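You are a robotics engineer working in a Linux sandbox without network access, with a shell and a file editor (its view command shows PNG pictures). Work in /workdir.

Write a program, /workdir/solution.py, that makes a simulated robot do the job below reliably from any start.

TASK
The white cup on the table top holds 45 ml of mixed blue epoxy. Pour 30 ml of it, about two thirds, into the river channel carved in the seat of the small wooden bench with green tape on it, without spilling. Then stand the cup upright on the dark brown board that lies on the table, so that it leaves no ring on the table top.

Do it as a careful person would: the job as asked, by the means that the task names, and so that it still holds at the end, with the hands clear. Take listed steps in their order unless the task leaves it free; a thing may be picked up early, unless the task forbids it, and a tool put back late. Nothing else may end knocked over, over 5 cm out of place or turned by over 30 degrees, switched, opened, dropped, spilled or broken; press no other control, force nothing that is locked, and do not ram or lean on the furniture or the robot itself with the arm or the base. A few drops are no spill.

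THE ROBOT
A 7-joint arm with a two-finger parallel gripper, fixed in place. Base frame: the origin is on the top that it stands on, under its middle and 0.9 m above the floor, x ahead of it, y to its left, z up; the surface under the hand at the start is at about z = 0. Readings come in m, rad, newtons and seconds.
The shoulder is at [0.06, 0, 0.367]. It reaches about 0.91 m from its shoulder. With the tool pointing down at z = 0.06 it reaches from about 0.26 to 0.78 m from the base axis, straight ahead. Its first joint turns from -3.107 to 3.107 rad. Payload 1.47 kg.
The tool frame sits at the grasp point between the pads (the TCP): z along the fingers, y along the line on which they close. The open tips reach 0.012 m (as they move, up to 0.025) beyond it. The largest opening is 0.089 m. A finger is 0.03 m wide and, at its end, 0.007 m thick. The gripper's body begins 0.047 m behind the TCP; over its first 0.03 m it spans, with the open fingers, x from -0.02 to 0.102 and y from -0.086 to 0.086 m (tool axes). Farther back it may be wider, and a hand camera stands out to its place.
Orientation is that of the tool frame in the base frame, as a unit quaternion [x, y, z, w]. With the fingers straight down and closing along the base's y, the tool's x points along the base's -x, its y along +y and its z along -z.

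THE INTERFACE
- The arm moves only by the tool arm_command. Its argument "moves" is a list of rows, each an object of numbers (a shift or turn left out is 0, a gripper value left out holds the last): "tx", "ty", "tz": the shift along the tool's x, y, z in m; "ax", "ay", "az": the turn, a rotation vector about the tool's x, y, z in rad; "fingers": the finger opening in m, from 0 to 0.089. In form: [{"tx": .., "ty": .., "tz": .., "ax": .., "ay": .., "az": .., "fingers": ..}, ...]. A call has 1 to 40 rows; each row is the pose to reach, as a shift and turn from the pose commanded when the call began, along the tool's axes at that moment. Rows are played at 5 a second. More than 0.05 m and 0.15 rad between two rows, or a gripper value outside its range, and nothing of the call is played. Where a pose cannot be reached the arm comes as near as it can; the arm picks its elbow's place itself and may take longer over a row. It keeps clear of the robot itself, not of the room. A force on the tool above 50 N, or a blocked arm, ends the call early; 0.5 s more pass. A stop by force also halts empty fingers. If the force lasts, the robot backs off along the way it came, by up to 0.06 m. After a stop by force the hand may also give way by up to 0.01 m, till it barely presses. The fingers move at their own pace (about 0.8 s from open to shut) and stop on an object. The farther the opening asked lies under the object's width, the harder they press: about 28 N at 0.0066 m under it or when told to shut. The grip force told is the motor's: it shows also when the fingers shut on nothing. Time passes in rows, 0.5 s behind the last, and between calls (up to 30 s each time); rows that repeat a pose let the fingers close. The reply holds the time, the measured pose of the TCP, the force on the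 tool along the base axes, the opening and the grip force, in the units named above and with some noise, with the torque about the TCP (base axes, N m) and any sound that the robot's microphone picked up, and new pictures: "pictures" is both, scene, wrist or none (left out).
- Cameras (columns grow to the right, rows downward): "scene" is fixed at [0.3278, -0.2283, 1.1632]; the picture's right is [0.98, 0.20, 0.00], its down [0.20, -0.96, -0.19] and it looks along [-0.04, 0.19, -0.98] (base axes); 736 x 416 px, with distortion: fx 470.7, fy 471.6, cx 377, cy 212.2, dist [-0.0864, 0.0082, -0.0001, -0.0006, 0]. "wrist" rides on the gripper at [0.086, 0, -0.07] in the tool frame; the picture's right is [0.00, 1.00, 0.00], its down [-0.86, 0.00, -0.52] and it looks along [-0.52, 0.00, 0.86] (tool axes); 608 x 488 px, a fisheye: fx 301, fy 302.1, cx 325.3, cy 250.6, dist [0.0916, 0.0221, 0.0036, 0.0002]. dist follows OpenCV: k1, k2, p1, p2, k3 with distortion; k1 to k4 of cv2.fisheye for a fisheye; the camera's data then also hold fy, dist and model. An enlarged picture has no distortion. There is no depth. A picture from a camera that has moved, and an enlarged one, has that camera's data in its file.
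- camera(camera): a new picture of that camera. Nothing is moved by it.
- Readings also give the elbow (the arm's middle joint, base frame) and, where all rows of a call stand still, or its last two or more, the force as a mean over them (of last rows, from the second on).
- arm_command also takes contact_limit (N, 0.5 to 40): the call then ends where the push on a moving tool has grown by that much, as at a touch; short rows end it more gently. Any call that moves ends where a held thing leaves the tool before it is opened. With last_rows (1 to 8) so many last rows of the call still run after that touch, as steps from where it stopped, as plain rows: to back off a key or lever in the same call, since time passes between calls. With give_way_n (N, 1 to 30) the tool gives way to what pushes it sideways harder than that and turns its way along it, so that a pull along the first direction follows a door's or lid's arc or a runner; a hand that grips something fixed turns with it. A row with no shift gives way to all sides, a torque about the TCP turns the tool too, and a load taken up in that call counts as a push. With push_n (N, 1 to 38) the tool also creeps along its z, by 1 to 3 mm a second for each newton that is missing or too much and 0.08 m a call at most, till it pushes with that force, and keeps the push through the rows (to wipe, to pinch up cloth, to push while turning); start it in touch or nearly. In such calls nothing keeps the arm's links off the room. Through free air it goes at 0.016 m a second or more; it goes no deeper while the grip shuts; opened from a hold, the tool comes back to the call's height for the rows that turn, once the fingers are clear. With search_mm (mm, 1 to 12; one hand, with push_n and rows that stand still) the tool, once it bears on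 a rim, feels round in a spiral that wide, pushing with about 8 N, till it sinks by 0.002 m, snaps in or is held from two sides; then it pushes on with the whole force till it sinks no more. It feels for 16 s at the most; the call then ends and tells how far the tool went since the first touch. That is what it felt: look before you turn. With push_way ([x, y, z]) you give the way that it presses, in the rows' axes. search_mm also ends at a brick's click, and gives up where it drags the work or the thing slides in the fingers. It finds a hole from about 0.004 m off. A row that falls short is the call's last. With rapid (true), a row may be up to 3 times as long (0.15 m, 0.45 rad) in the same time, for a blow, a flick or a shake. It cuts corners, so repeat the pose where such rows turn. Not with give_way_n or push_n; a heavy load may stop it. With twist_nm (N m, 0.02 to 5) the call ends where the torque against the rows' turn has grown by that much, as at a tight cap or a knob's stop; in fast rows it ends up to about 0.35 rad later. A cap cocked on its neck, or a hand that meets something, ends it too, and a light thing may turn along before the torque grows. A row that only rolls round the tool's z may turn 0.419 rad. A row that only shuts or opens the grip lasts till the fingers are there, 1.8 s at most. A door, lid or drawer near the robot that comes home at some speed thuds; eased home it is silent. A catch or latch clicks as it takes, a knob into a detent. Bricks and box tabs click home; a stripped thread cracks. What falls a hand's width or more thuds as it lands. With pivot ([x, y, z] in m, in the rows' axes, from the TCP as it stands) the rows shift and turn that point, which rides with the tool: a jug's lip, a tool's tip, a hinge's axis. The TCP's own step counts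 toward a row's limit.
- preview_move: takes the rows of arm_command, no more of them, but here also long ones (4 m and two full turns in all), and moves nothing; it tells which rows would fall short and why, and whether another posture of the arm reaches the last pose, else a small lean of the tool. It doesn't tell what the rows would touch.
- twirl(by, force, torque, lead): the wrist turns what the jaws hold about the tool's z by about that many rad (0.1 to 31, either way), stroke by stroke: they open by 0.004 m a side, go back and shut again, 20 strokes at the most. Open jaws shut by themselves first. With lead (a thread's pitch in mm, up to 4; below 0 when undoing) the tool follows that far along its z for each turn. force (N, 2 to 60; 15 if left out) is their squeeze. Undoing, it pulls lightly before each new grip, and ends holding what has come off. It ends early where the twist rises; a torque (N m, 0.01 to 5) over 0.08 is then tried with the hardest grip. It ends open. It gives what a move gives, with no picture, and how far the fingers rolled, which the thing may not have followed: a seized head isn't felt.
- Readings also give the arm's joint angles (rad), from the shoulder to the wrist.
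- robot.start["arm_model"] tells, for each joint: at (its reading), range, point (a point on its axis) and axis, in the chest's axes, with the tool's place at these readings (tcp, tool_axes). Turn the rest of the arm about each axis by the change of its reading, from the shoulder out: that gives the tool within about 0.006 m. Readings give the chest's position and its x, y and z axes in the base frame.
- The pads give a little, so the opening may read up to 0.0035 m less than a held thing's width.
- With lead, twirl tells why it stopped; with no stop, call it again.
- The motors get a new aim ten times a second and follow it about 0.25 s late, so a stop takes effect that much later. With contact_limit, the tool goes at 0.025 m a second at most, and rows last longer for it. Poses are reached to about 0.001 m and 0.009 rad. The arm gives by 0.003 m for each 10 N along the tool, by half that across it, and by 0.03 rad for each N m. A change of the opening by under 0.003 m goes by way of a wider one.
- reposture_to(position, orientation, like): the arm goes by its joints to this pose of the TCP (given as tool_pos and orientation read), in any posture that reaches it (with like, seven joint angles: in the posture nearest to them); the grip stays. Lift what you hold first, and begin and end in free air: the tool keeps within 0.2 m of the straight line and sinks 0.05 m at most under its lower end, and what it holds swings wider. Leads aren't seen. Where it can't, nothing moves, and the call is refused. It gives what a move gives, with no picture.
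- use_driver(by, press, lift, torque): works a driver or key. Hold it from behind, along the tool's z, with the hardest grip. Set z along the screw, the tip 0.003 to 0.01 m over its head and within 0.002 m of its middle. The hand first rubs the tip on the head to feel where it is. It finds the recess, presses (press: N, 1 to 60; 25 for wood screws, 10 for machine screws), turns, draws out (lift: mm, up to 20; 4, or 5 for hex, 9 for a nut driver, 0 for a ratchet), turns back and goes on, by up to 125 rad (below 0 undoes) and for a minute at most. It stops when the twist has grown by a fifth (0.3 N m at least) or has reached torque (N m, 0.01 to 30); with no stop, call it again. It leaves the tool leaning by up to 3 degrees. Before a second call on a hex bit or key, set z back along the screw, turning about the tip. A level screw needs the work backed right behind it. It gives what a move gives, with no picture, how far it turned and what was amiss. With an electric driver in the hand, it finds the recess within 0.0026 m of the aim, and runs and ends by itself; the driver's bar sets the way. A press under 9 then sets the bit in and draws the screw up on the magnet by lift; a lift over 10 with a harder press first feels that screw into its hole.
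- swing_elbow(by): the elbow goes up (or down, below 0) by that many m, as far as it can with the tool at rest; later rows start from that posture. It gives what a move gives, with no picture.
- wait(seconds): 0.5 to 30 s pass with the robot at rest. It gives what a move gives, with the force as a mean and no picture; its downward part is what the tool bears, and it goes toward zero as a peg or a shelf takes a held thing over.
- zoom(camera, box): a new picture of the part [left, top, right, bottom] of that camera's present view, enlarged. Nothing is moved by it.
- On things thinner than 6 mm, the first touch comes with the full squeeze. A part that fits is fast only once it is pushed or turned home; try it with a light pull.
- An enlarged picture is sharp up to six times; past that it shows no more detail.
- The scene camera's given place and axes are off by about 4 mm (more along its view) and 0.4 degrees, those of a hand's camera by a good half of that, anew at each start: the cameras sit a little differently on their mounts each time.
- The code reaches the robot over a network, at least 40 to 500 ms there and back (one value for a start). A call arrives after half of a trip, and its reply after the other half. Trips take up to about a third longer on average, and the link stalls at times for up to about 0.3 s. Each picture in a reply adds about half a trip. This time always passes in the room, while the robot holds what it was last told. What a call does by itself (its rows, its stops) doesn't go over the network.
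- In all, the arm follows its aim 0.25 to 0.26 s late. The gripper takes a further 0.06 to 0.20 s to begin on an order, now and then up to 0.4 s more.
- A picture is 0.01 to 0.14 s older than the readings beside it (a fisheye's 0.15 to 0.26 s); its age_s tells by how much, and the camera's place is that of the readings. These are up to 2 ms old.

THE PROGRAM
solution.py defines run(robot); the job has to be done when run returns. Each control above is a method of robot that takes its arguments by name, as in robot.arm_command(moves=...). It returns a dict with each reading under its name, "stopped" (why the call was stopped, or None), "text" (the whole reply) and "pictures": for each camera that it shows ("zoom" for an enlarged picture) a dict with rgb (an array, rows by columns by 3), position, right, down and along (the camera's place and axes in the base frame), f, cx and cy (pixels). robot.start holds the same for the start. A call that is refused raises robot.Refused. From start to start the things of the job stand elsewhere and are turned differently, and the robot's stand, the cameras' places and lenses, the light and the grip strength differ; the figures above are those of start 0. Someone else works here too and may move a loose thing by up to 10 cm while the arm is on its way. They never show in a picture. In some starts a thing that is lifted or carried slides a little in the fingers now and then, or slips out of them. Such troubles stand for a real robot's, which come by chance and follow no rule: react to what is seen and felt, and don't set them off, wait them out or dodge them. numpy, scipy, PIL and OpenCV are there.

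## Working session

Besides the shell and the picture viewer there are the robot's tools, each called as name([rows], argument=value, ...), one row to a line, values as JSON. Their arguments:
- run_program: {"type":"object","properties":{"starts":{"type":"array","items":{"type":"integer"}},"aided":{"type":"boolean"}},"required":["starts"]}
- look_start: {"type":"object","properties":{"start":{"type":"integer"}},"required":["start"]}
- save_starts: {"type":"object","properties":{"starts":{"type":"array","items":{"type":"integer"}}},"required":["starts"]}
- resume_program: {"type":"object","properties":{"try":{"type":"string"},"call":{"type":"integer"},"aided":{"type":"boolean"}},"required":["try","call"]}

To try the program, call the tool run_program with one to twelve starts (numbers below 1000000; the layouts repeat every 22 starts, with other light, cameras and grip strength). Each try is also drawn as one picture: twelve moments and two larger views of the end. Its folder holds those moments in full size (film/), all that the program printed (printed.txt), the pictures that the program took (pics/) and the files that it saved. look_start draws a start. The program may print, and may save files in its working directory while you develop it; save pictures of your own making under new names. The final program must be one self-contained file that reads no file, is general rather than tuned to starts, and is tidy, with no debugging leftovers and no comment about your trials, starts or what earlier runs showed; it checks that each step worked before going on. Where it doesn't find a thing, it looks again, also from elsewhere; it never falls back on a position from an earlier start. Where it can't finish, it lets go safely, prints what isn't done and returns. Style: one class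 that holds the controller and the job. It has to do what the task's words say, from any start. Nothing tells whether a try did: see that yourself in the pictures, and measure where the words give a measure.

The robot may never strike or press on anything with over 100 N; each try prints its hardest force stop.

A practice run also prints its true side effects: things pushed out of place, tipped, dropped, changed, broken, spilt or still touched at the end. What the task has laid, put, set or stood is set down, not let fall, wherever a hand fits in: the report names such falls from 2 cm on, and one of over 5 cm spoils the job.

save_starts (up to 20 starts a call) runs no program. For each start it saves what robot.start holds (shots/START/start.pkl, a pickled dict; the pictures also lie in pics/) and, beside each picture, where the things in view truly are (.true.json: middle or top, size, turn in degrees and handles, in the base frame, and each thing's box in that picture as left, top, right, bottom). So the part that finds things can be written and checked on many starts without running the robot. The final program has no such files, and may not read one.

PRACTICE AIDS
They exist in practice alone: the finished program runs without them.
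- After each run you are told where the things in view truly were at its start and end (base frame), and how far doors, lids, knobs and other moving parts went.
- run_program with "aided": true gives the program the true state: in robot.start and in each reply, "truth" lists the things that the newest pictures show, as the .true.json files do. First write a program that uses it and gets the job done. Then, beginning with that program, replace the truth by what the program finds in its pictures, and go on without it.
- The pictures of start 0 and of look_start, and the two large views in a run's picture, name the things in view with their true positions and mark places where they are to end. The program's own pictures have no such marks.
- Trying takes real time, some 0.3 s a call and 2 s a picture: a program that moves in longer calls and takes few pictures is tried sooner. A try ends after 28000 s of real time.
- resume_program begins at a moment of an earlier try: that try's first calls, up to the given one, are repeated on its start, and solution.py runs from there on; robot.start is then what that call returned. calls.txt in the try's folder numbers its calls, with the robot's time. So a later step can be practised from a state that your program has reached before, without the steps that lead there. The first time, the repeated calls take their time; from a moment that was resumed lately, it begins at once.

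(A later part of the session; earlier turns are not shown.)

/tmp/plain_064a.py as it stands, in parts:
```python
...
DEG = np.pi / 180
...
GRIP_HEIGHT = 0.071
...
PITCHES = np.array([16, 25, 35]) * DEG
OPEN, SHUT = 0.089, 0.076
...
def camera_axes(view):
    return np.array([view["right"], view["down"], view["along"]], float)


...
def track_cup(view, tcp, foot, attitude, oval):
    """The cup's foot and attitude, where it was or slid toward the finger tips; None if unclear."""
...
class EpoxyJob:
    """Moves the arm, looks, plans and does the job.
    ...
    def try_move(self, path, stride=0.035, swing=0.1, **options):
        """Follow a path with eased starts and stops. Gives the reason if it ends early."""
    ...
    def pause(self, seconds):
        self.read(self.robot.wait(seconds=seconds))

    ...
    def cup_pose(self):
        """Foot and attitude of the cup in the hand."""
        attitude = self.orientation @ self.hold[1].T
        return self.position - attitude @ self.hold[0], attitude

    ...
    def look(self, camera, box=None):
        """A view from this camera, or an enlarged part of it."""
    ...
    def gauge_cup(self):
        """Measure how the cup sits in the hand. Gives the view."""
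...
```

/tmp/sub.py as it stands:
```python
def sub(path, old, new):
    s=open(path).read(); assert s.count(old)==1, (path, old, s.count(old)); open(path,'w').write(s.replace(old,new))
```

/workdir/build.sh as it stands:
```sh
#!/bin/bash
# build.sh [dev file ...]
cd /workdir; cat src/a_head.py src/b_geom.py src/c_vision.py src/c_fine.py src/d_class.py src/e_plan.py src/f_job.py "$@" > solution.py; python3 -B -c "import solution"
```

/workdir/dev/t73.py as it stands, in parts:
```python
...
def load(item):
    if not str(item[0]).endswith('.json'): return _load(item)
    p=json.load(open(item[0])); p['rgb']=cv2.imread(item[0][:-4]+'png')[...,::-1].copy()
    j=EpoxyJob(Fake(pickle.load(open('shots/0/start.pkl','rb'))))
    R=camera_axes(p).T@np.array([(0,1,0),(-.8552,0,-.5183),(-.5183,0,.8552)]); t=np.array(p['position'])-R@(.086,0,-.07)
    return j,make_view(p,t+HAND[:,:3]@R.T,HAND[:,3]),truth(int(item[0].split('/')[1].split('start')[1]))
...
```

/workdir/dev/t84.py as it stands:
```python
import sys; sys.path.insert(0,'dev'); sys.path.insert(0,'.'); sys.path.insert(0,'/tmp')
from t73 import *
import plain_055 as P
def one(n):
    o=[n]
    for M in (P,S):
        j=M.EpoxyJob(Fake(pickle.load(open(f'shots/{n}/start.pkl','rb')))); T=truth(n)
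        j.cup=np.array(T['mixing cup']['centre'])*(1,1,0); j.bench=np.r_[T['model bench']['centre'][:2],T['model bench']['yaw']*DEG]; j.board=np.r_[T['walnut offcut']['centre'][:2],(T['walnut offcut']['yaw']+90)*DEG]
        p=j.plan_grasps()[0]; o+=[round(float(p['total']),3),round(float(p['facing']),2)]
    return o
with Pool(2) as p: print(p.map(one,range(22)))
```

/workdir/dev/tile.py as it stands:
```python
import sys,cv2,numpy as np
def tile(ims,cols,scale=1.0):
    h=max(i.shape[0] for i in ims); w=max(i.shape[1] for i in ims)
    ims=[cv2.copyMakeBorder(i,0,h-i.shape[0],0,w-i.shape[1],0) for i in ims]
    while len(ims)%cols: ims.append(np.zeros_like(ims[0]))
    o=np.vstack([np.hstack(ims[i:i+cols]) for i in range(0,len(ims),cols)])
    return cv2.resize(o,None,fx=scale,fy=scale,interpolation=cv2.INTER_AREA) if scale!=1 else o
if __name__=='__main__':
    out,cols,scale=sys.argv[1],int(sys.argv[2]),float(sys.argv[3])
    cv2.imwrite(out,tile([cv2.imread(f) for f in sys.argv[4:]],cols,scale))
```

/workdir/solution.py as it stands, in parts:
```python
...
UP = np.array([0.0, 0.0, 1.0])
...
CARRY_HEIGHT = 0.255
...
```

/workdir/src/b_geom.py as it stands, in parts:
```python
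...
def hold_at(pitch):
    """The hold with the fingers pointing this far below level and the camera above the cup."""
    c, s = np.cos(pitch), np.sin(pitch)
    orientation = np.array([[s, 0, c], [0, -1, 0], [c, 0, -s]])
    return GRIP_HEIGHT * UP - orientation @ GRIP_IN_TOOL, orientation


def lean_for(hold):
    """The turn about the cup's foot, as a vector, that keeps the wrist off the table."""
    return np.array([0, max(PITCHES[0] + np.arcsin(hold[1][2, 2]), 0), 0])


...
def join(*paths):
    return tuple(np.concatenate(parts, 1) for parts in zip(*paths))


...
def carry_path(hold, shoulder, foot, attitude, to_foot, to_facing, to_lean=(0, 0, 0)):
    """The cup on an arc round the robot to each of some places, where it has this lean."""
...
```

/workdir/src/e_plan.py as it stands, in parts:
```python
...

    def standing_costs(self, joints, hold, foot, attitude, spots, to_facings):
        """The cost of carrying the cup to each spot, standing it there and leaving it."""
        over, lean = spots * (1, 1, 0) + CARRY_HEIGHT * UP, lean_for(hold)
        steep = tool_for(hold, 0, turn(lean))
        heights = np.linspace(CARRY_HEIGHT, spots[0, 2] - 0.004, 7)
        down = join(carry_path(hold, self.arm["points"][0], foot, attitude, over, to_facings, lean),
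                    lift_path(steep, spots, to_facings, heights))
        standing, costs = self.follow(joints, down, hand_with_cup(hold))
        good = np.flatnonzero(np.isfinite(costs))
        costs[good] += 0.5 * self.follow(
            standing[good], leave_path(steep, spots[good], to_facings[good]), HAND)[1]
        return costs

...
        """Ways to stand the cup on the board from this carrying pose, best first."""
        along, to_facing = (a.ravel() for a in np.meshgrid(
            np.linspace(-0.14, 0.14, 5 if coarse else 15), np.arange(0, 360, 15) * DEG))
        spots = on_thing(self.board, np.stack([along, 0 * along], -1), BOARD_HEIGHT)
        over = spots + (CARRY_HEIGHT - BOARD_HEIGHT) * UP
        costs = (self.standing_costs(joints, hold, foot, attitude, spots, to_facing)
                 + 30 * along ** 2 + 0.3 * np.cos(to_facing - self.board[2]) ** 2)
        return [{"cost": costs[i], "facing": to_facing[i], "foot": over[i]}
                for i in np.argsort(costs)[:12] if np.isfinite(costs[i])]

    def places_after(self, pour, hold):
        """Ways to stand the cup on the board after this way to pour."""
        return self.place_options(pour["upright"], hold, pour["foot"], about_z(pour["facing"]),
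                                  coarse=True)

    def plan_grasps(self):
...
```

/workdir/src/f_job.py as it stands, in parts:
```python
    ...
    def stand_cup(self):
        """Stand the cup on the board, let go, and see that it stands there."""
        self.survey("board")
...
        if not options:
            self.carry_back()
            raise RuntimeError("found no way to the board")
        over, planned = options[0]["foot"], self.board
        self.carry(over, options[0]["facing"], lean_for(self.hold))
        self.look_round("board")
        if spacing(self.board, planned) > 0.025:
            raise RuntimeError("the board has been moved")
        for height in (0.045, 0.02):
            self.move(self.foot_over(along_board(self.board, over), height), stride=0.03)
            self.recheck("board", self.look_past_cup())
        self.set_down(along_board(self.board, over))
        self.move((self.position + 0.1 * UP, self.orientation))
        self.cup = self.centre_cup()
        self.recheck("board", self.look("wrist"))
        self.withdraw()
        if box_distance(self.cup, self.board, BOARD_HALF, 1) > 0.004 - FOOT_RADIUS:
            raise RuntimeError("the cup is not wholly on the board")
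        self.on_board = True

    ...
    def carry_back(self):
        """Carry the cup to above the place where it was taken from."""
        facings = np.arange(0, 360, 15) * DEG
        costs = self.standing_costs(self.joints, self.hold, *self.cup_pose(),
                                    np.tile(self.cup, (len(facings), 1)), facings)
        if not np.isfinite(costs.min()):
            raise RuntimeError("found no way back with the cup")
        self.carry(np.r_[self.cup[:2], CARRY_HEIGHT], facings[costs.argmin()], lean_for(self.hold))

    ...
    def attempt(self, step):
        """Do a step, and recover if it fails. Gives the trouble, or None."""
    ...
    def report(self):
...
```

```bash
cd /workdir; D=runs/065_start173; cat $D/calls.txt | sed -n 1,56p | tr '\n' ';'; echo; ls $D/pics | grep png | tr '\n' ' '; W=$(ls $D/pics/*wrist.png | sed -n '5,17p'); python dev/tile.py out/t.png 4 0.66 $W; for f in $W; do python -c "
import json,sys;d=json.load(open('${f%.png}.json'));print('$f'[-14:],d['position'],d['along'],d['right'])"; done
```

```text
1 0.1 s camera;2 0.5 s camera;3 9.7 s reposture_to;4 9.9 s camera;5 10.2 s camera;6 16.4 s arm_command;7 16.6 s camera;8 17.1 s zoom;9 25.2 s arm_command;10 25.4 s camera;11 27.1 s arm_command;12 29.3 s arm_command;13 30.5 s wait;14 32.6 s arm_command;15 35.5 s arm_command;16 35.7 s camera;17 36.1 s camera;18 36.4 s camera;19 43.7 s arm_command;20 43.9 s camera;21 44.2 s camera;22 46.2 s camera;23 50.0 s arm_command;24 50.2 s camera;25 50.8 s camera;26 53.9 s arm_command;27 55.1 s wait;28 55.3 s camera;29 62.1 s arm_command;30 68.7 s arm_command;31 70.3 s wait;32 70.5 s camera;33 76.3 s arm_command;34 85.0 s wait;35 85.2 s camera;36 88.6 s arm_command;37 90.8 s wait;38 94.5 s arm_command;39 97.2 s wait;40 97.4 s camera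;41 99.2 s arm_command;42 101.9 s wait;43 102.1 s camera;44 102.5 s zoom;45 103.0 s camera;46 103.3 s camera;47 108.9 s arm_command;48 110.1 s wait;49 111.3 s wait;50 112.5 s wait;51 112.7 s camera;52 115.5 s camera;53 119.9 s arm_command;54 121.1 s wait;55 123.6 s arm_command;56 125.1 s arm_command;
000_scene.png 000_wrist.png 001_scene.png 002_wrist.png 005_scene.png 006_wrist.png 009_wrist.png 010_zoom.png 013_wrist.png 021_wrist.png 022_scene.png 023_wrist.png 026_scene.png 027_wrist.png 028_wrist.png 031_wrist.png 032_scene.png 035_wrist.png 041_wrist.png 046_wrist.png 053_wrist.png 056_wrist.png 057_zoom.png 059_scene.png 060_wrist.png 066_wrist.png 067_wrist.png 074_scene.png 075_wrist.png 077_scene.png 078_wrist.png 080_scene.png 081_wrist.png 083_scene.png 084_wrist.png 086_scene.png 087_wrist.png 089_scene.png 090_wrist.png 092_scene.png 093_wrist.png /013_wrist.png [0.4772, 0.0637, 0.1604] [0.1942, -0.6506, -0.7342] [-0.9587, -0.2843, -0.0016]
/021_wrist.png [0.4786, 0.0627, 0.4145] [0.1891, -0.6536, -0.7328] [-0.9586, -0.2848, 0.0066]
/023_wrist.png [0.4787, 0.0628, 0.4144] [0.1893, -0.654, -0.7324] [-0.9586, -0.2848, 0.0065]
/027_wrist.png [0.25, -0.248, 0.4146] [-0.3997, -0.554, -0.7303] [-0.8159, 0.5781, 0.008]
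/028_wrist.png [0.25, -0.248, 0.4146] [-0.3997, -0.554, -0.7303] [-0.8159, 0.5781, 0.0079]
/031_wrist.png [0.3048, -0.2712, 0.3529] [-0.8186, -0.3307, -0.4696] [-0.5726, 0.4047, 0.713]
/035_wrist.png [0.3228, -0.2785, 0.3361] [-0.9156, -0.3131, -0.2523] [-0.3349, 0.2465, 0.9094]
/041_wrist.png [0.3342, -0.2841, 0.3205] [-0.9482, -0.3007, -0.1024] [-0.1381, 0.0999, 0.9853]
/046_wrist.png [0.335, -0.2863, 0.3182] [-0.95, -0.2998, -0.0876] [-0.1201, 0.0917, 0.9886]
/053_wrist.png [0.2629, -0.2341, 0.4057] [-0.4818, -0.633, -0.6059] [-0.8119, 0.5827, 0.0368]
/056_wrist.png [0.267, -0.2329, 0.4038] [-0.4935, -0.6356, -0.5935] [-0.8107, 0.5834, 0.0494]
/060_wrist.png [0.267, -0.2329, 0.4038] [-0.4935, -0.6356, -0.5935] [-0.8107, 0.5834, 0.0494]
/066_wrist.png [0.3976, 0.0624, 0.4113] [-0.6649, -0.1726, -0.7267] [-0.3023, 0.9518, 0.0506]
```

View /workdir/out/t.png

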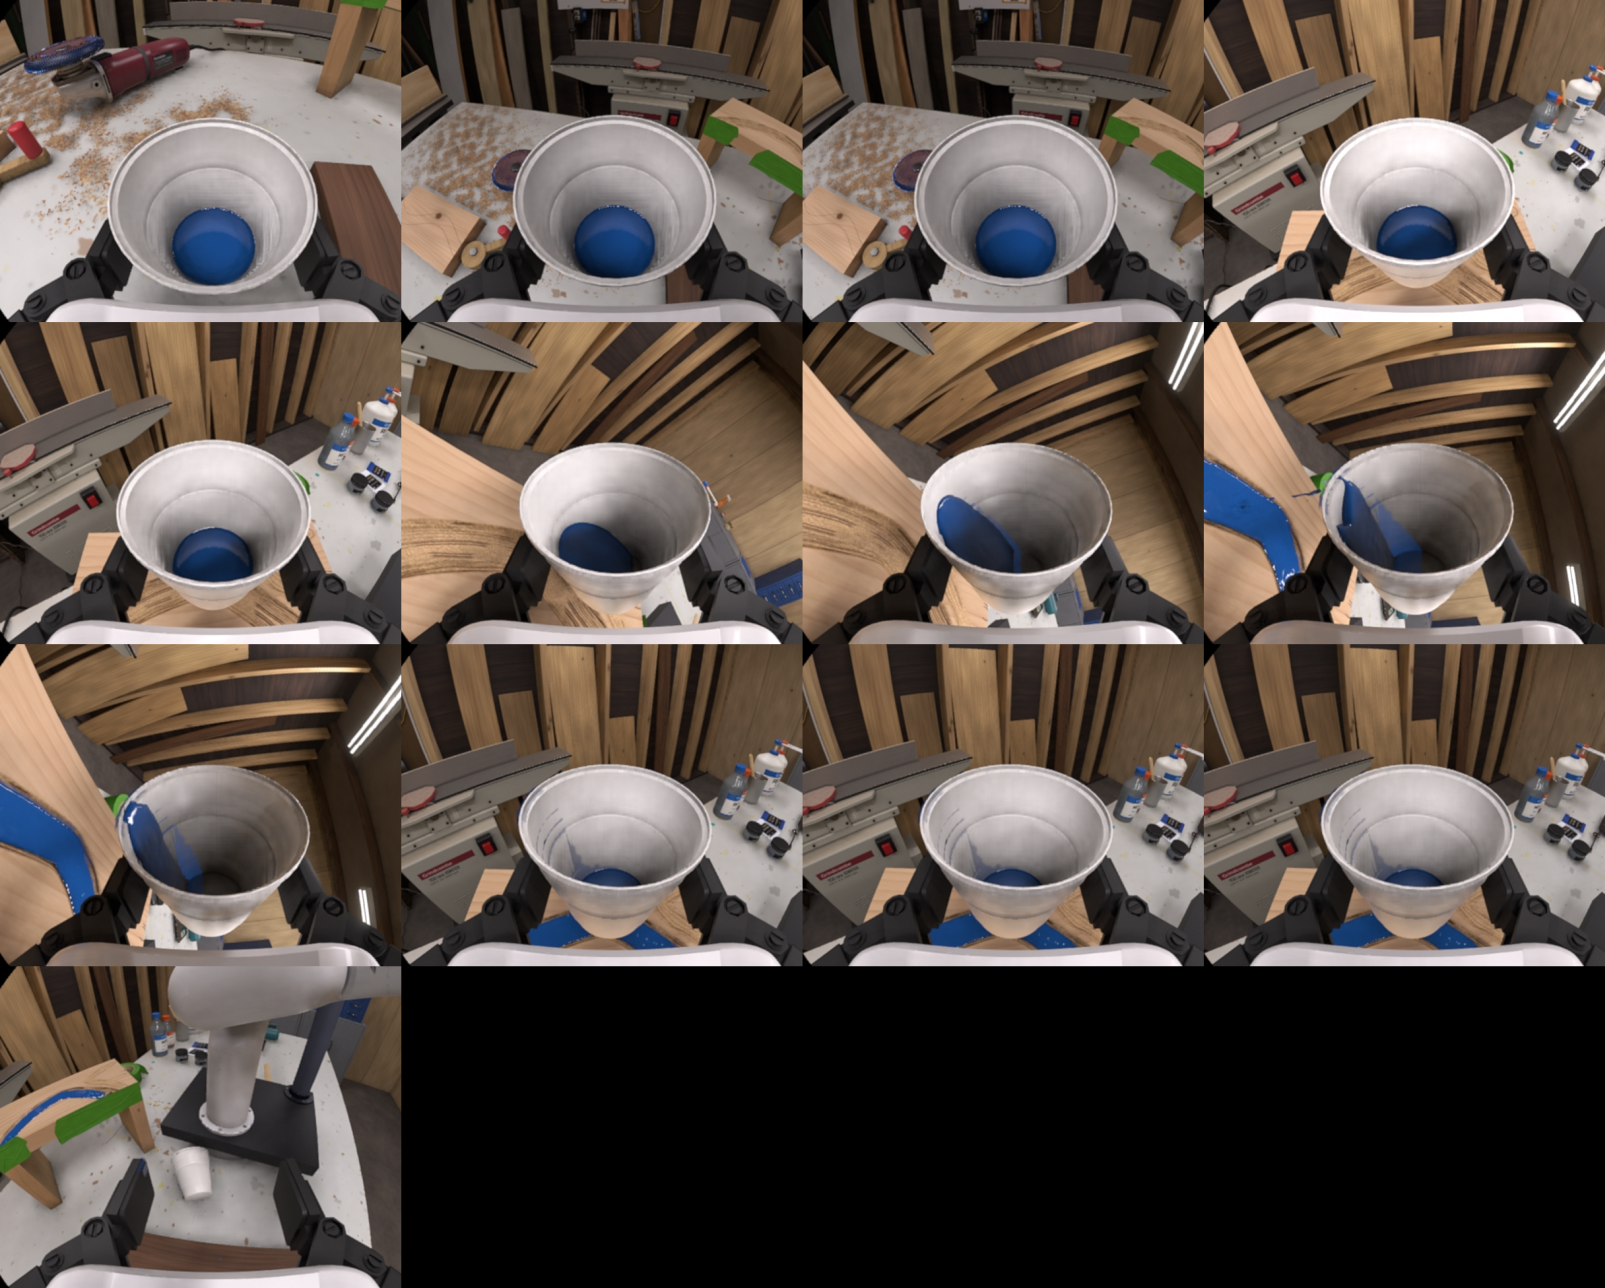

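View /workdir/runs/065_start173/film.png

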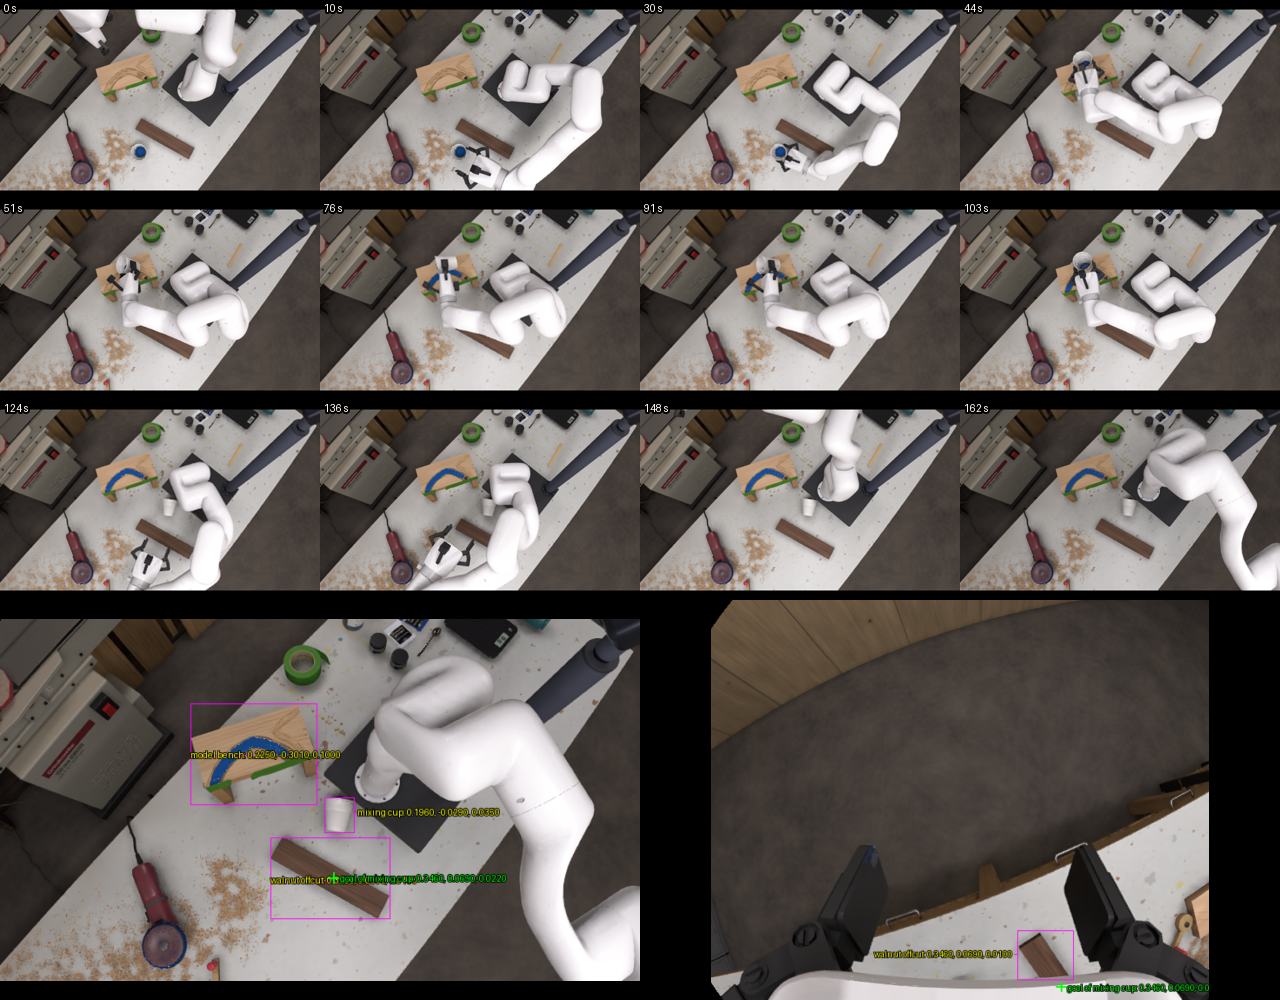

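```bash
cd /workdir; cat > dev/x21.py <<'E'


def run(robot):
    np.set_printoptions(precision=4, suppress=True)
    j = EpoxyJob(robot); j.opening = SHUT; j.hold = hold_at(PITCHES[0])
    j.bench=np.array([.225,-.301,150*DEG]); j.board=np.array([.346,.069,-78*DEG]); j.cup=np.array([.493,.012,0]); j.lost=set(); j.poured=True
    j.gauge_cup(); j.pause(1)
    f, a = j.cup_pose()
    print("force", j.reply["grip_force"], j.reply["finger_gap"], "hold", j.hold[0], "nominal", hold_at(PITCHES[0])[0], "grip point in tool", (f + GRIP_HEIGHT * a[:, 2] - j.position) @ j.orientation, "axis", a[:, 2] @ j.orientation)
    o = j.place_options(j.joints, j.hold, f, a)[0]; print(o)
    p = carry_path(j.hold, j.arm["points"][0], f, a, o["foot"][None], np.array([o["facing"]]), lean_for(j.hold))
    print(j.try_move(p, stride=0.03)); print(j.reply["text"]); j.look("wrist")
E
./build.sh dev/x21.py
cat > dev/t85.py <<'E'
# where the cup sat in the fingers before the pour, after it, and over the board
import sys; sys.path.insert(0,'dev'); sys.path.insert(0,'.')
from t73 import *
def one(d):
    fs=sorted(glob.glob(d+'/pics/*.json')); z=[i for i,f in enumerate(fs) if 'zoom' in f]
    if len(z)<2: return d
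    k=z[-2] if len(z)>2 else z[-1]; w=[f for f in fs[k:] if 'wrist' in f]; o=d[5:]
    for f in (w[0],w[1]):
        j,v,T=load((f,'wrist')); R=camera_axes(v).T@np.array([(0,1,0),(-.8552,0,-.5183),(-.5183,0,.8552)]); t=v['position']-R@(.086,0,-.07)
        h=hold_at(PITCHES[0]); a=R@h[1].T; p=track_cup(v,t,t-a@h[0],a,.04)
        o+='  none' if p is None else f'  z {((p[0]+GRIP_HEIGHT*p[1][:,2]-t)@R)[2]*1000:5.1f} x {((p[0]+GRIP_HEIGHT*p[1][:,2]-t)@R)[0]*1000:5.1f} pitch {-np.arcsin(p[1][:,2]@R[:,2])/DEG:4.0f}'
    return o
with Pool(2) as p: print('\n'.join(p.map(one,[d for r in sys.argv[1:] for d in sorted(glob.glob(f'runs/{r}_start*'))])))
E
export OMP_NUM_THREADS=1 OPENBLAS_NUM_THREADS=1; (timeout 200 python dev/t85.py 047 048 050 054 055 056 065 > /tmp/t85.txt 2>&1 &) ; sleep 3
```

```text
(no output)
```

resume_program(try="065_start173", call=46)

```text
start 173: the program ran to its end; ended at 111 s after 4 calls; force stops 0; side effects: mixing cup tipped; mixing cup was dropped, not set down; picture: runs/066_start173/film.png
truly, at the start (base frame, m): mixing cup middle [0.493, 0.012, 0.047], turned 49.0 degrees; model bench middle [0.225, -0.301, 0.1], turned 150.0 degrees; walnut offcut middle [0.346, 0.069, 0.01], turned -168.0 degrees; short tape strip middle [0.359, -0.303, 0.183], turned 150.0 degrees; long tape strip middle [0.202, -0.209, 0.178], turned 150.0 degrees
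truly, at the end (base frame, m): mixing cup middle [0.266, 0.07, 0.037], turned -141.0 degrees; model bench middle [0.225, -0.301, 0.1], turned 150.0 degrees; walnut offcut middle [0.346, 0.069, 0.01], turned -168.0 degrees; long tape strip middle [0.202, -0.209, 0.178], turned 150.0 degrees; short tape strip middle [0.359, -0.303, 0.183], turned 150.0 degrees
truly, parts that move: rasp disc turns from 0 (shut) to 360 (open) degrees: 0 at the start, 0 to 0 on the way, 0 at the end; cam clamp lever turns from 0 (shut) to 90 (open) degrees: 0 at the start, 0 to 0 on the way, 0 at the end; grinder switch slides from 0 (shut) to 12 (open) mm: 0 at the start, 0 to 0 on the way, 0 at the end
force 1.2 0.0765 hold [-0.0109 -0.0016  0.0532] nominal [-0.0089  0.      0.058 ] grip point in tool [ 0.0187 -0.0007  0.0093] axis [ 0.9949  0.0525 -0.0858]
{'cost': np.float64(0.13042314238773073), 'facing': np.float64(3.4033920413889427), 'foot': array([0.346, 0.069, 0.255])}
stopped in row 17: the held thing left the tool; the commanded pose is now the measured one
time_s: 110.6
tool_pos: [0.3499, 0.0598, 0.3077]
orientation: [-0.135, 0.786, -0.071, -0.6]
ft_force: [0.8, 0.1, -0.5]
torque: [-0.03, 0.02, 0.08]
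finger_gap: 0.0762
grip_force: 0.1
joint angles: [-1.937, -1.169, 1.792, 1.667, 0.257, 2.314, 2.154]
elbow: [0.2076, 0.2376, 0.4714]
joints allow a turn about the tool's z of: [1.745, -5.934]
chest position: [0.0, -0.0001, 0.3669]
chest axes: [[1.0, 0.0001, 0.0], [-0.0001, 1.0, 0.0], [0.0, 0.0, 1.0]]
heard: thud
stopped in row 17: the held thing left the tool; the commanded pose is now the measured one
```

```bash
cd /workdir; ./build.sh; cmp solution.py /tmp/plain_065.py && echo plain; cat /tmp/t85.txt
```

```text
plain
047_start112  z   3.8 x  15.1 pitch   15  z   3.8 x  15.1 pitch   15
047_start113  z   6.0 x  18.8 pitch   13  z   6.1 x  18.8 pitch   13
047_start114  z  10.5 x  19.6 pitch    9  z  11.4 x  19.3 pitch    9
047_start115  z   5.5 x  19.4 pitch   12  z   5.3 x  19.6 pitch   12
047_start116  z  -1.4 x  18.2 pitch   15  z  -1.4 x  18.0 pitch   15
047_start117  z   8.5 x  14.8 pitch   15  z   8.4 x  14.7 pitch   15
047_start118  z   3.8 x  17.0 pitch   11  z   4.0 x  17.8 pitch    7
047_start119  z   7.7 x  21.4 pitch   13  z   7.2 x  21.6 pitch   12
047_start120  z   1.6 x  14.6 pitch   16  z   1.7 x  14.6 pitch   15
047_start121  z   5.1 x  15.2 pitch   13  z   5.6 x  18.1 pitch    6
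047_start122  z  10.6 x  11.1 pitch   18  z  10.4 x  11.5 pitch   18
047_start123  z   7.7 x  14.8 pitch   15  z   7.7 x  14.9 pitch   15
048_start124  z   3.8 x  17.4 pitch   15  z   3.8 x  17.5 pitch   15
048_start125  z   6.6 x  13.2 pitch    5  z   6.2 x  13.5 pitch    5
048_start126  z   2.7 x  18.8 pitch   13  z   3.1 x  18.8 pitch   11
048_start127  z   3.4 x  19.4 pitch   13  z   3.4 x  19.5 pitch   13
048_start128  z   5.2 x  19.2 pitch   15  z   4.9 x  19.2 pitch   15
048_start129  z   8.1 x  16.2 pitch   12  z   8.7 x  16.9 pitch    9
048_start130  z   5.0 x  16.1 pitch    9  z   4.8 x  16.1 pitch    8
048_start131  z   7.7 x  17.1 pitch   15  z   7.5 x  17.1 pitch   15
048_start132  z   0.9 x  15.4 pitch   14  z   0.9 x  15.5 pitch   14
048_start133  z   6.1 x  14.1 pitch   14  z   5.5 x  14.8 pitch    9
048_start134  z   5.3 x  16.1 pitch   12  z   6.3 x  16.4 pitch   10
048_start135  z   3.5 x  17.1 pitch   14  z   3.4 x  17.1 pitch   13
050_start136  z   4.5 x  15.5 pitch   15  z   4.6 x  15.5 pitch   15
050_start137  z   4.8 x  18.4 pitch   11  z   4.9 x  18.2 pitch   11
050_start138  z   7.8 x  16.1 pitch    4  z  11.5 x  18.5 pitch    3
runs/050_start139
050_start140  z   2.5 x  17.5 pitch   15  z   2.4 x  17.5 pitch   15
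050_start141  z   2.7 x  21.5 pitch   15  z   2.4 x  21.7 pitch   14
050_start142  z   5.7 x  16.2 pitch   15  z   5.7 x  16.3 pitch   15
050_start143  z   6.1 x  16.6 pitch   15  z   6.0 x  16.5 pitch   15
050_start144  z   4.2 x  14.0 pitch   15  z   4.1 x  14.1 pitch   15
050_start145  z   6.3 x  15.6 pitch   15  z   6.3 x  15.7 pitch   15
050_start146  z   0.8 x  18.8 pitch    5  z   0.8 x  18.8 pitch    5
050_start147  z   5.3 x  14.1 pitch   15  z   5.1 x  14.5 pitch   15
054_start1006  z   6.1 x  16.9 pitch   16  z   6.0 x  16.9 pitch   15
054_start1007  z   3.3 x  16.0 pitch   15  z   3.4 x  16.1 pitch   15
054_start1013  z   3.8 x  17.9 pitch   15  z   3.6 x  17.8 pitch   14
054_start1015  z   2.0 x  16.7 pitch   15  z   2.0 x  16.7 pitch   15
054_start1017  z   6.6 x  16.4 pitch   15  z   6.7 x  16.2 pitch   15
054_start1031  z   8.1 x  15.6 pitch   15  z   8.0 x  15.6 pitch   15
054_start1034  z   1.8 x  19.5 pitch   14  z   1.9 x  19.5 pitch   15
054_start1045  z  10.3 x   6.9 pitch   22  z  10.0 x   6.8 pitch   21
054_start1049  z   2.1 x  17.7 pitch   12  z   2.0 x  17.9 pitch   11
054_start1051  z   4.4 x  19.9 pitch   14  z   6.1 x  20.5 pitch    8
054_start1057  z   6.9 x  15.8 pitch   15  z   6.8 x  15.7 pitch   15
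054_start139  z   0.4 x  21.8 pitch   12  z   1.4 x  19.9 pitch   12
055_start148  z   3.1 x  18.2 pitch   16  z   3.0 x  18.2 pitch   16
055_start149  z   3.8 x  16.4 pitch   15  z   3.8 x  16.5 pitch   15
055_start150  z   2.3 x  17.1 pitch   14  z   2.0 x  17.3 pitch   13
055_start151  z   1.7 x  20.9 pitch   12  z   1.7 x  21.5 pitch    9
055_start152  z   6.3 x  16.8 pitch   13  z   5.9 x  17.0 pitch   13
055_start153  z  10.7 x  12.3 pitch    8  z  10.2 x  13.6 pitch    4
055_start154  z   4.5 x  15.9 pitch   15  z   4.6 x  15.9 pitch   15
055_start155  z   3.3 x  16.8 pitch   14  z   3.3 x  16.8 pitch   14
055_start156  z   2.9 x  17.3 pitch    9  z   3.1 x  16.8 pitch    9
055_start157  z   7.7 x  16.1 pitch   15  z   7.5 x  16.2 pitch   15
055_start158  z   4.0 x  17.5 pitch   15  z   4.1 x  17.5 pitch   15
055_start159  z   5.7 x  15.9 pitch   14  z   5.7 x  15.8 pitch   14
056_start160  z   6.5 x  15.3 pitch   12  z   6.4 x  15.2 pitch   12
056_start161  z   4.2 x  18.5 pitch   15  z   4.1 x  18.4 pitch   15
056_start162  z   7.7 x  12.1 pitch   15  z   7.6 x  12.1 pitch   15
056_start163  z   1.8 x  19.8 pitch    5  z   1.8 x  20.9 pitch    4
056_start164  z   5.7 x  16.6 pitch   15  z   5.6 x  16.6 pitch   15
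056_start165  z   1.4 x  17.2 pitch   15  z   1.1 x  17.1 pitch   14
runs/056_start166
056_start167  z   3.5 x  15.2 pitch   15  z   3.5 x  15.3 pitch   15
056_start168  z   7.8 x  15.1 pitch   33  z   8.0 x  14.8 pitch   34
056_start169  z  10.5 x  13.8 pitch   11  z  10.5 x  15.8 pitch    7
056_start170  z   8.2 x  14.3 pitch   15  z   8.1 x  14.2 pitch   15
056_start171  z   6.6 x  15.1 pitch   15  z   7.8 x  16.3 pitch   14
065_start172  z   3.1 x  21.2 pitch   14  z   3.9 x  22.0 pitch    8
065_start173  z   8.7 x  19.8 pitch    4  none
065_start174  z   3.5 x  15.6 pitch   12  z   3.9 x  16.3 pitch    9
065_start175  z   6.0 x  17.3 pitch   15  z   5.8 x  17.3 pitch   14
065_start176  z   2.8 x  15.4 pitch    3  z   2.9 x  15.4 pitch    3
065_start177  z   4.7 x  16.4 pitch   14  z   4.6 x  16.3 pitch   14
065_start178  z   4.2 x  19.4 pitch   12  z   4.0 x  19.4 pitch    9
065_start179  z   6.6 x  16.0 pitch    9  z   7.4 x  17.3 pitch    4
065_start180  z   2.8 x  18.6 pitch   16  z   2.6 x  19.2 pitch   14
065_start181  z  -0.6 x  20.5 pitch   14  z  -0.6 x  20.3 pitch   13
065_start182  z   4.1 x  17.1 pitch   15  z   4.0 x  17.0 pitch   14
065_start183  z   2.3 x  16.0 pitch   15  z   2.2 x  15.9 pitch   15
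```

```bash
cd /workdir; rm -rf /tmp/src_065; cp -r src /tmp/src_065; python - <<'E'
import sys; sys.path.insert(0,'/tmp')
from sub import sub
P='src/e_plan.py'; F='src/f_job.py'
sub(P,'''foot, attitude, spots, to_facings):
''','''foot, attitude, spots, to_facings, lean):
''')
sub(P,'''        over, lean = spots * (1, 1, 0) + CARRY_HEIGHT * UP, lean_for(hold)
''','''        over = spots * (1, 1, 0) + CARRY_HEIGHT * UP
''')
sub(P,'''    def place_options(self, joints, hold, foot, attitude, coarse=False):
        """Ways to stand the cup on the board from this carrying pose, best first."""
''','''    def place_options(self, joints, hold, foot, attitude, lean, coarse=False):
        """Ways to stand the cup on the board from this carrying pose, best first.

        A lean keeps the wrist higher, but a loose cup may then creep toward the finger tips.
        """
''')
sub(P,'''attitude, spots, to_facing)
                 + 30 * along ** 2 + 0.3 * np.cos(to_facing - self.board[2]) ** 2)
        return [{"cost": costs[i], "facing": to_facing[i], "foot": over[i]}
''','''attitude, spots, to_facing, lean)
                 + 30 * along ** 2 + 0.3 * np.cos(to_facing - self.board[2]) ** 2 + 1.5 * lean[1])
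        return [{"cost": costs[i], "facing": to_facing[i], "foot": over[i], "lean": lean}
''')
sub(P,'''                                  coarse=True)
''','''                                  lean_for(hold), coarse=True)
''')
sub(F,'''        options = self.place_options(self.joints, self.hold, *self.cup_pose())
''','''        options = [option for share in (0, 0.5, 1) for option in self.place_options(
            self.joints, self.hold, *self.cup_pose(), share * lean_for(self.hold))]
''')
sub(F,'''        over, planned = options[0]["foot"], self.board
        self.carry(over, options[0]["facing"], lean_for(self.hold))
''','''        best = min(options, key=lambda option: option["cost"])
        over, planned = best["foot"], self.board
        self.carry(over, best["facing"], best["lean"])
''')
sub(F,'''        facings = np.arange(0, 360, 15) * DEG
''','''        facings, lean = np.arange(0, 360, 15) * DEG, lean_for(self.hold)
''')
sub(F,'(len(facings), 1)), facings)','(len(facings), 1)), facings, lean)')
sub(F,'facings[costs.argmin()], lean_for(self.hold))','facings[costs.argmin()], lean)')
E
./build.sh; awk 'length>100' solution.py; cp solution.py /tmp/plain_067.py; cat > dev/x22.py <<'E'


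def run(robot):
    j = EpoxyJob(robot); j.opening = SHUT; j.hold = hold_at(PITCHES[0])
    j.bench=np.array([.225,-.301,150*DEG]); j.board=np.array([.346,.069,-78*DEG]); j.cup=np.array([.493,.012,0]); j.lost=set(); j.poured=True; j.volume=16
    c = j.carry
    def carry(*a):
        print("carry", a); c(*a); print(j.reply["grip_force"])
    j.carry = carry
    j.gauge_cup(); print(j.attempt(j.stand_cup)); j.report()
E
export OMP_NUM_THREADS=1 OPENBLAS_NUM_THREADS=1; sed -i 's/range(22)/[0,20]/' dev/t84.py; python dev/t84.py; python dev/ends.py 065; python dev/level.py 065; ./build.sh dev/x22.py
```

```text
[[0, 1.574, -1.36, 1.574, -1.36], [20, 1.622, 0.28, 1.622, 0.28]]
172 said 28 | first 50.9 (65) last 22.5 (63) poured 28.4 | area 56
173 said 29 | first 49.0 (69) last 15.0 (0) poured 34.0 | area 61
174 said 30 | first 46.2 (61) last 15.9 (63) poured 30.4 | area 59
175 said 31 | first 47.9 (62) last 13.5 (60) poured 34.4 | area 58
176 said 29 | first 47.0 (70) last 14.2 (64) poured 32.8 | area 59
177 said 28 | first 45.9 (61) last 17.1 (61) poured 28.9 | area 61
178 said 31 | first 46.8 (68) last 11.7 (64) poured 35.1 | area 50
179 said 29 | first 47.5 (65) last 14.3 (65) poured 33.2 | area 62
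180 said 30 | first 50.0 (57) last 14.5 (64) poured 35.5 | area 58
181 said 29 | first 53.8 (70) last 24.1 (63) poured 29.7 | area 63
182 said 29 | first 47.2 (67) last 18.3 (62) poured 28.9 | area 58
183 said 29 | first 46.8 (66) last 18.0 (64) poured 28.8 | area 54
scipy/optimize/_lsq/common.py:115: RuntimeWarning: invalid value encountered in scalar divide
  phi_prime = -np.sum(suf ** 2 / denom**3) / p_norm
scipy/optimize/_lsq/common.py:166: RuntimeWarning: divide by zero encountered in scalar divide
  p *= Delta / norm(p)
scipy/optimize/_lsq/common.py:166: RuntimeWarning: invalid value encountered in multiply
  p *= Delta / norm(p)
```

resume_program(try="065_start173", call=46)

```text
start 173: the program ran to its end; ended at 134 s after 22 calls; force stops 0; side effects: none; picture: runs/067_start173/film.png
truly, at the start (base frame, m): mixing cup middle [0.493, 0.012, 0.047], turned 49.0 degrees; model bench middle [0.225, -0.301, 0.1], turned 150.0 degrees; walnut offcut middle [0.346, 0.069, 0.01], turned -168.0 degrees; short tape strip middle [0.359, -0.303, 0.183], turned 150.0 degrees; long tape strip middle [0.202, -0.209, 0.178], turned 150.0 degrees
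truly, at the end (base frame, m): mixing cup middle [0.346, 0.069, 0.066], turned -37.0 degrees; model bench middle [0.225, -0.301, 0.1], turned 150.0 degrees; walnut offcut middle [0.346, 0.069, 0.01], turned -168.0 degrees; long tape strip middle [0.202, -0.209, 0.178], turned 150.0 degrees; short tape strip middle [0.359, -0.303, 0.183], turned 150.0 degrees
truly, parts that move: cam clamp lever turns from 0 (shut) to 90 (open) degrees: 0 at the start, 0 to 0 on the way, 0 at the end; rasp disc turns from 0 (shut) to 360 (open) degrees: 0 at the start, 0 to 0 on the way, 0 at the end
carry (array([0.346, 0.069, 0.255]), np.float64(3.4033920413889427), array([0.        , 0.19255624, 0.        ]))
1.2
None
Poured about 29 ml into the channel.
The cup stands on the board.
```

```bash
cd /workdir; cp /tmp/plain_065.py solution.py
```

```text
(no output)
```

View /workdir/out/ends.png

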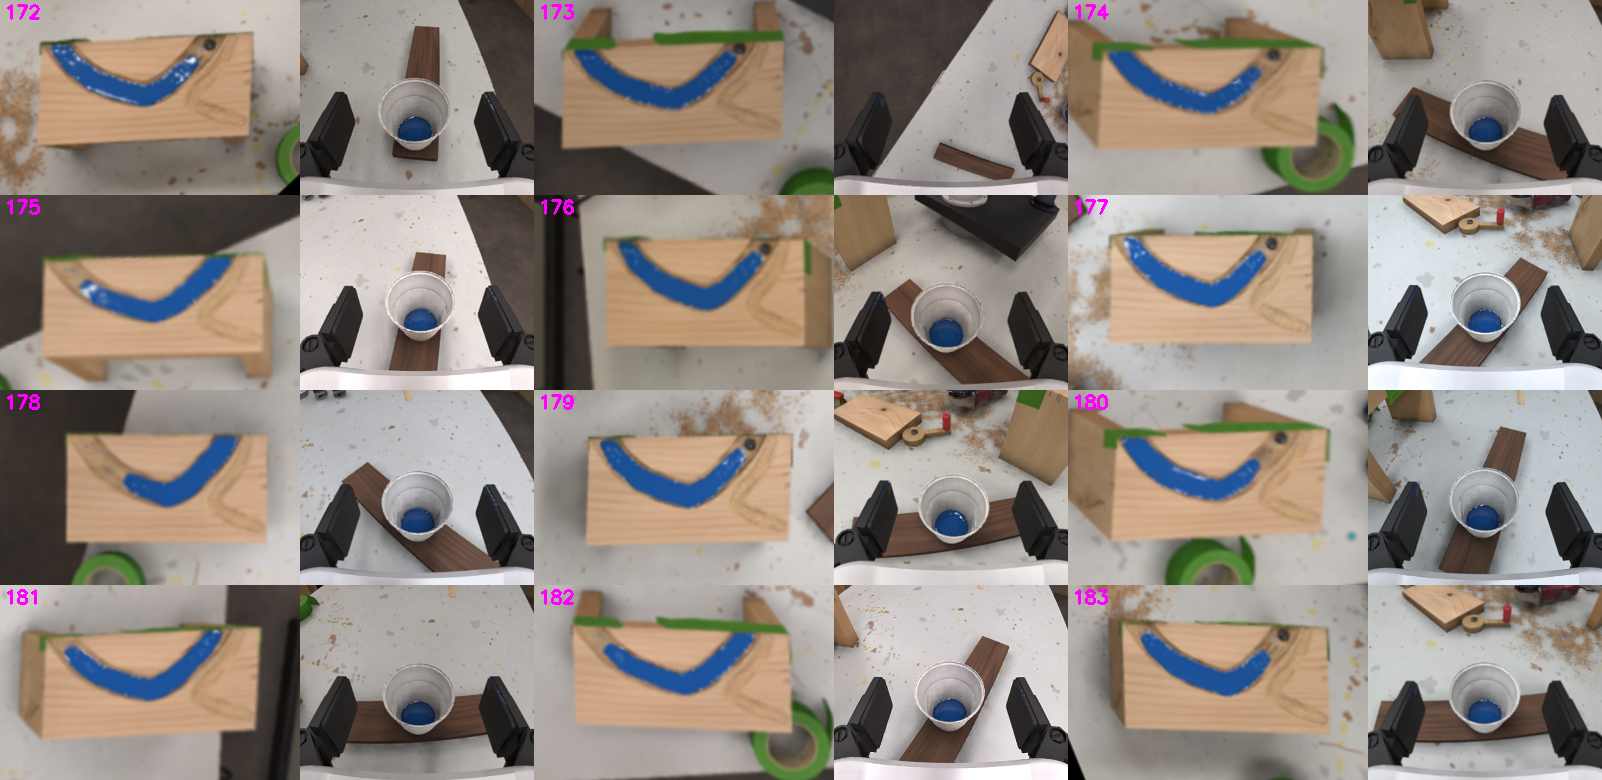

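```bash
cd /workdir; cp /tmp/src_065/* src/; ./build.sh; cmp solution.py /tmp/plain_065.py && cmp solution.py runs/065_start172/solution.py && echo plain; python dev/tile.py out/t.png 4 0.5 $(for n in 175 178 180 174; do ls runs/065_start$n/pics/*zoom.png | head -1; done) $(for n in 175 178 180 174; do ls runs/065_start$n/pics/*zoom.png | tail -1; done)
```

```text
plain
```

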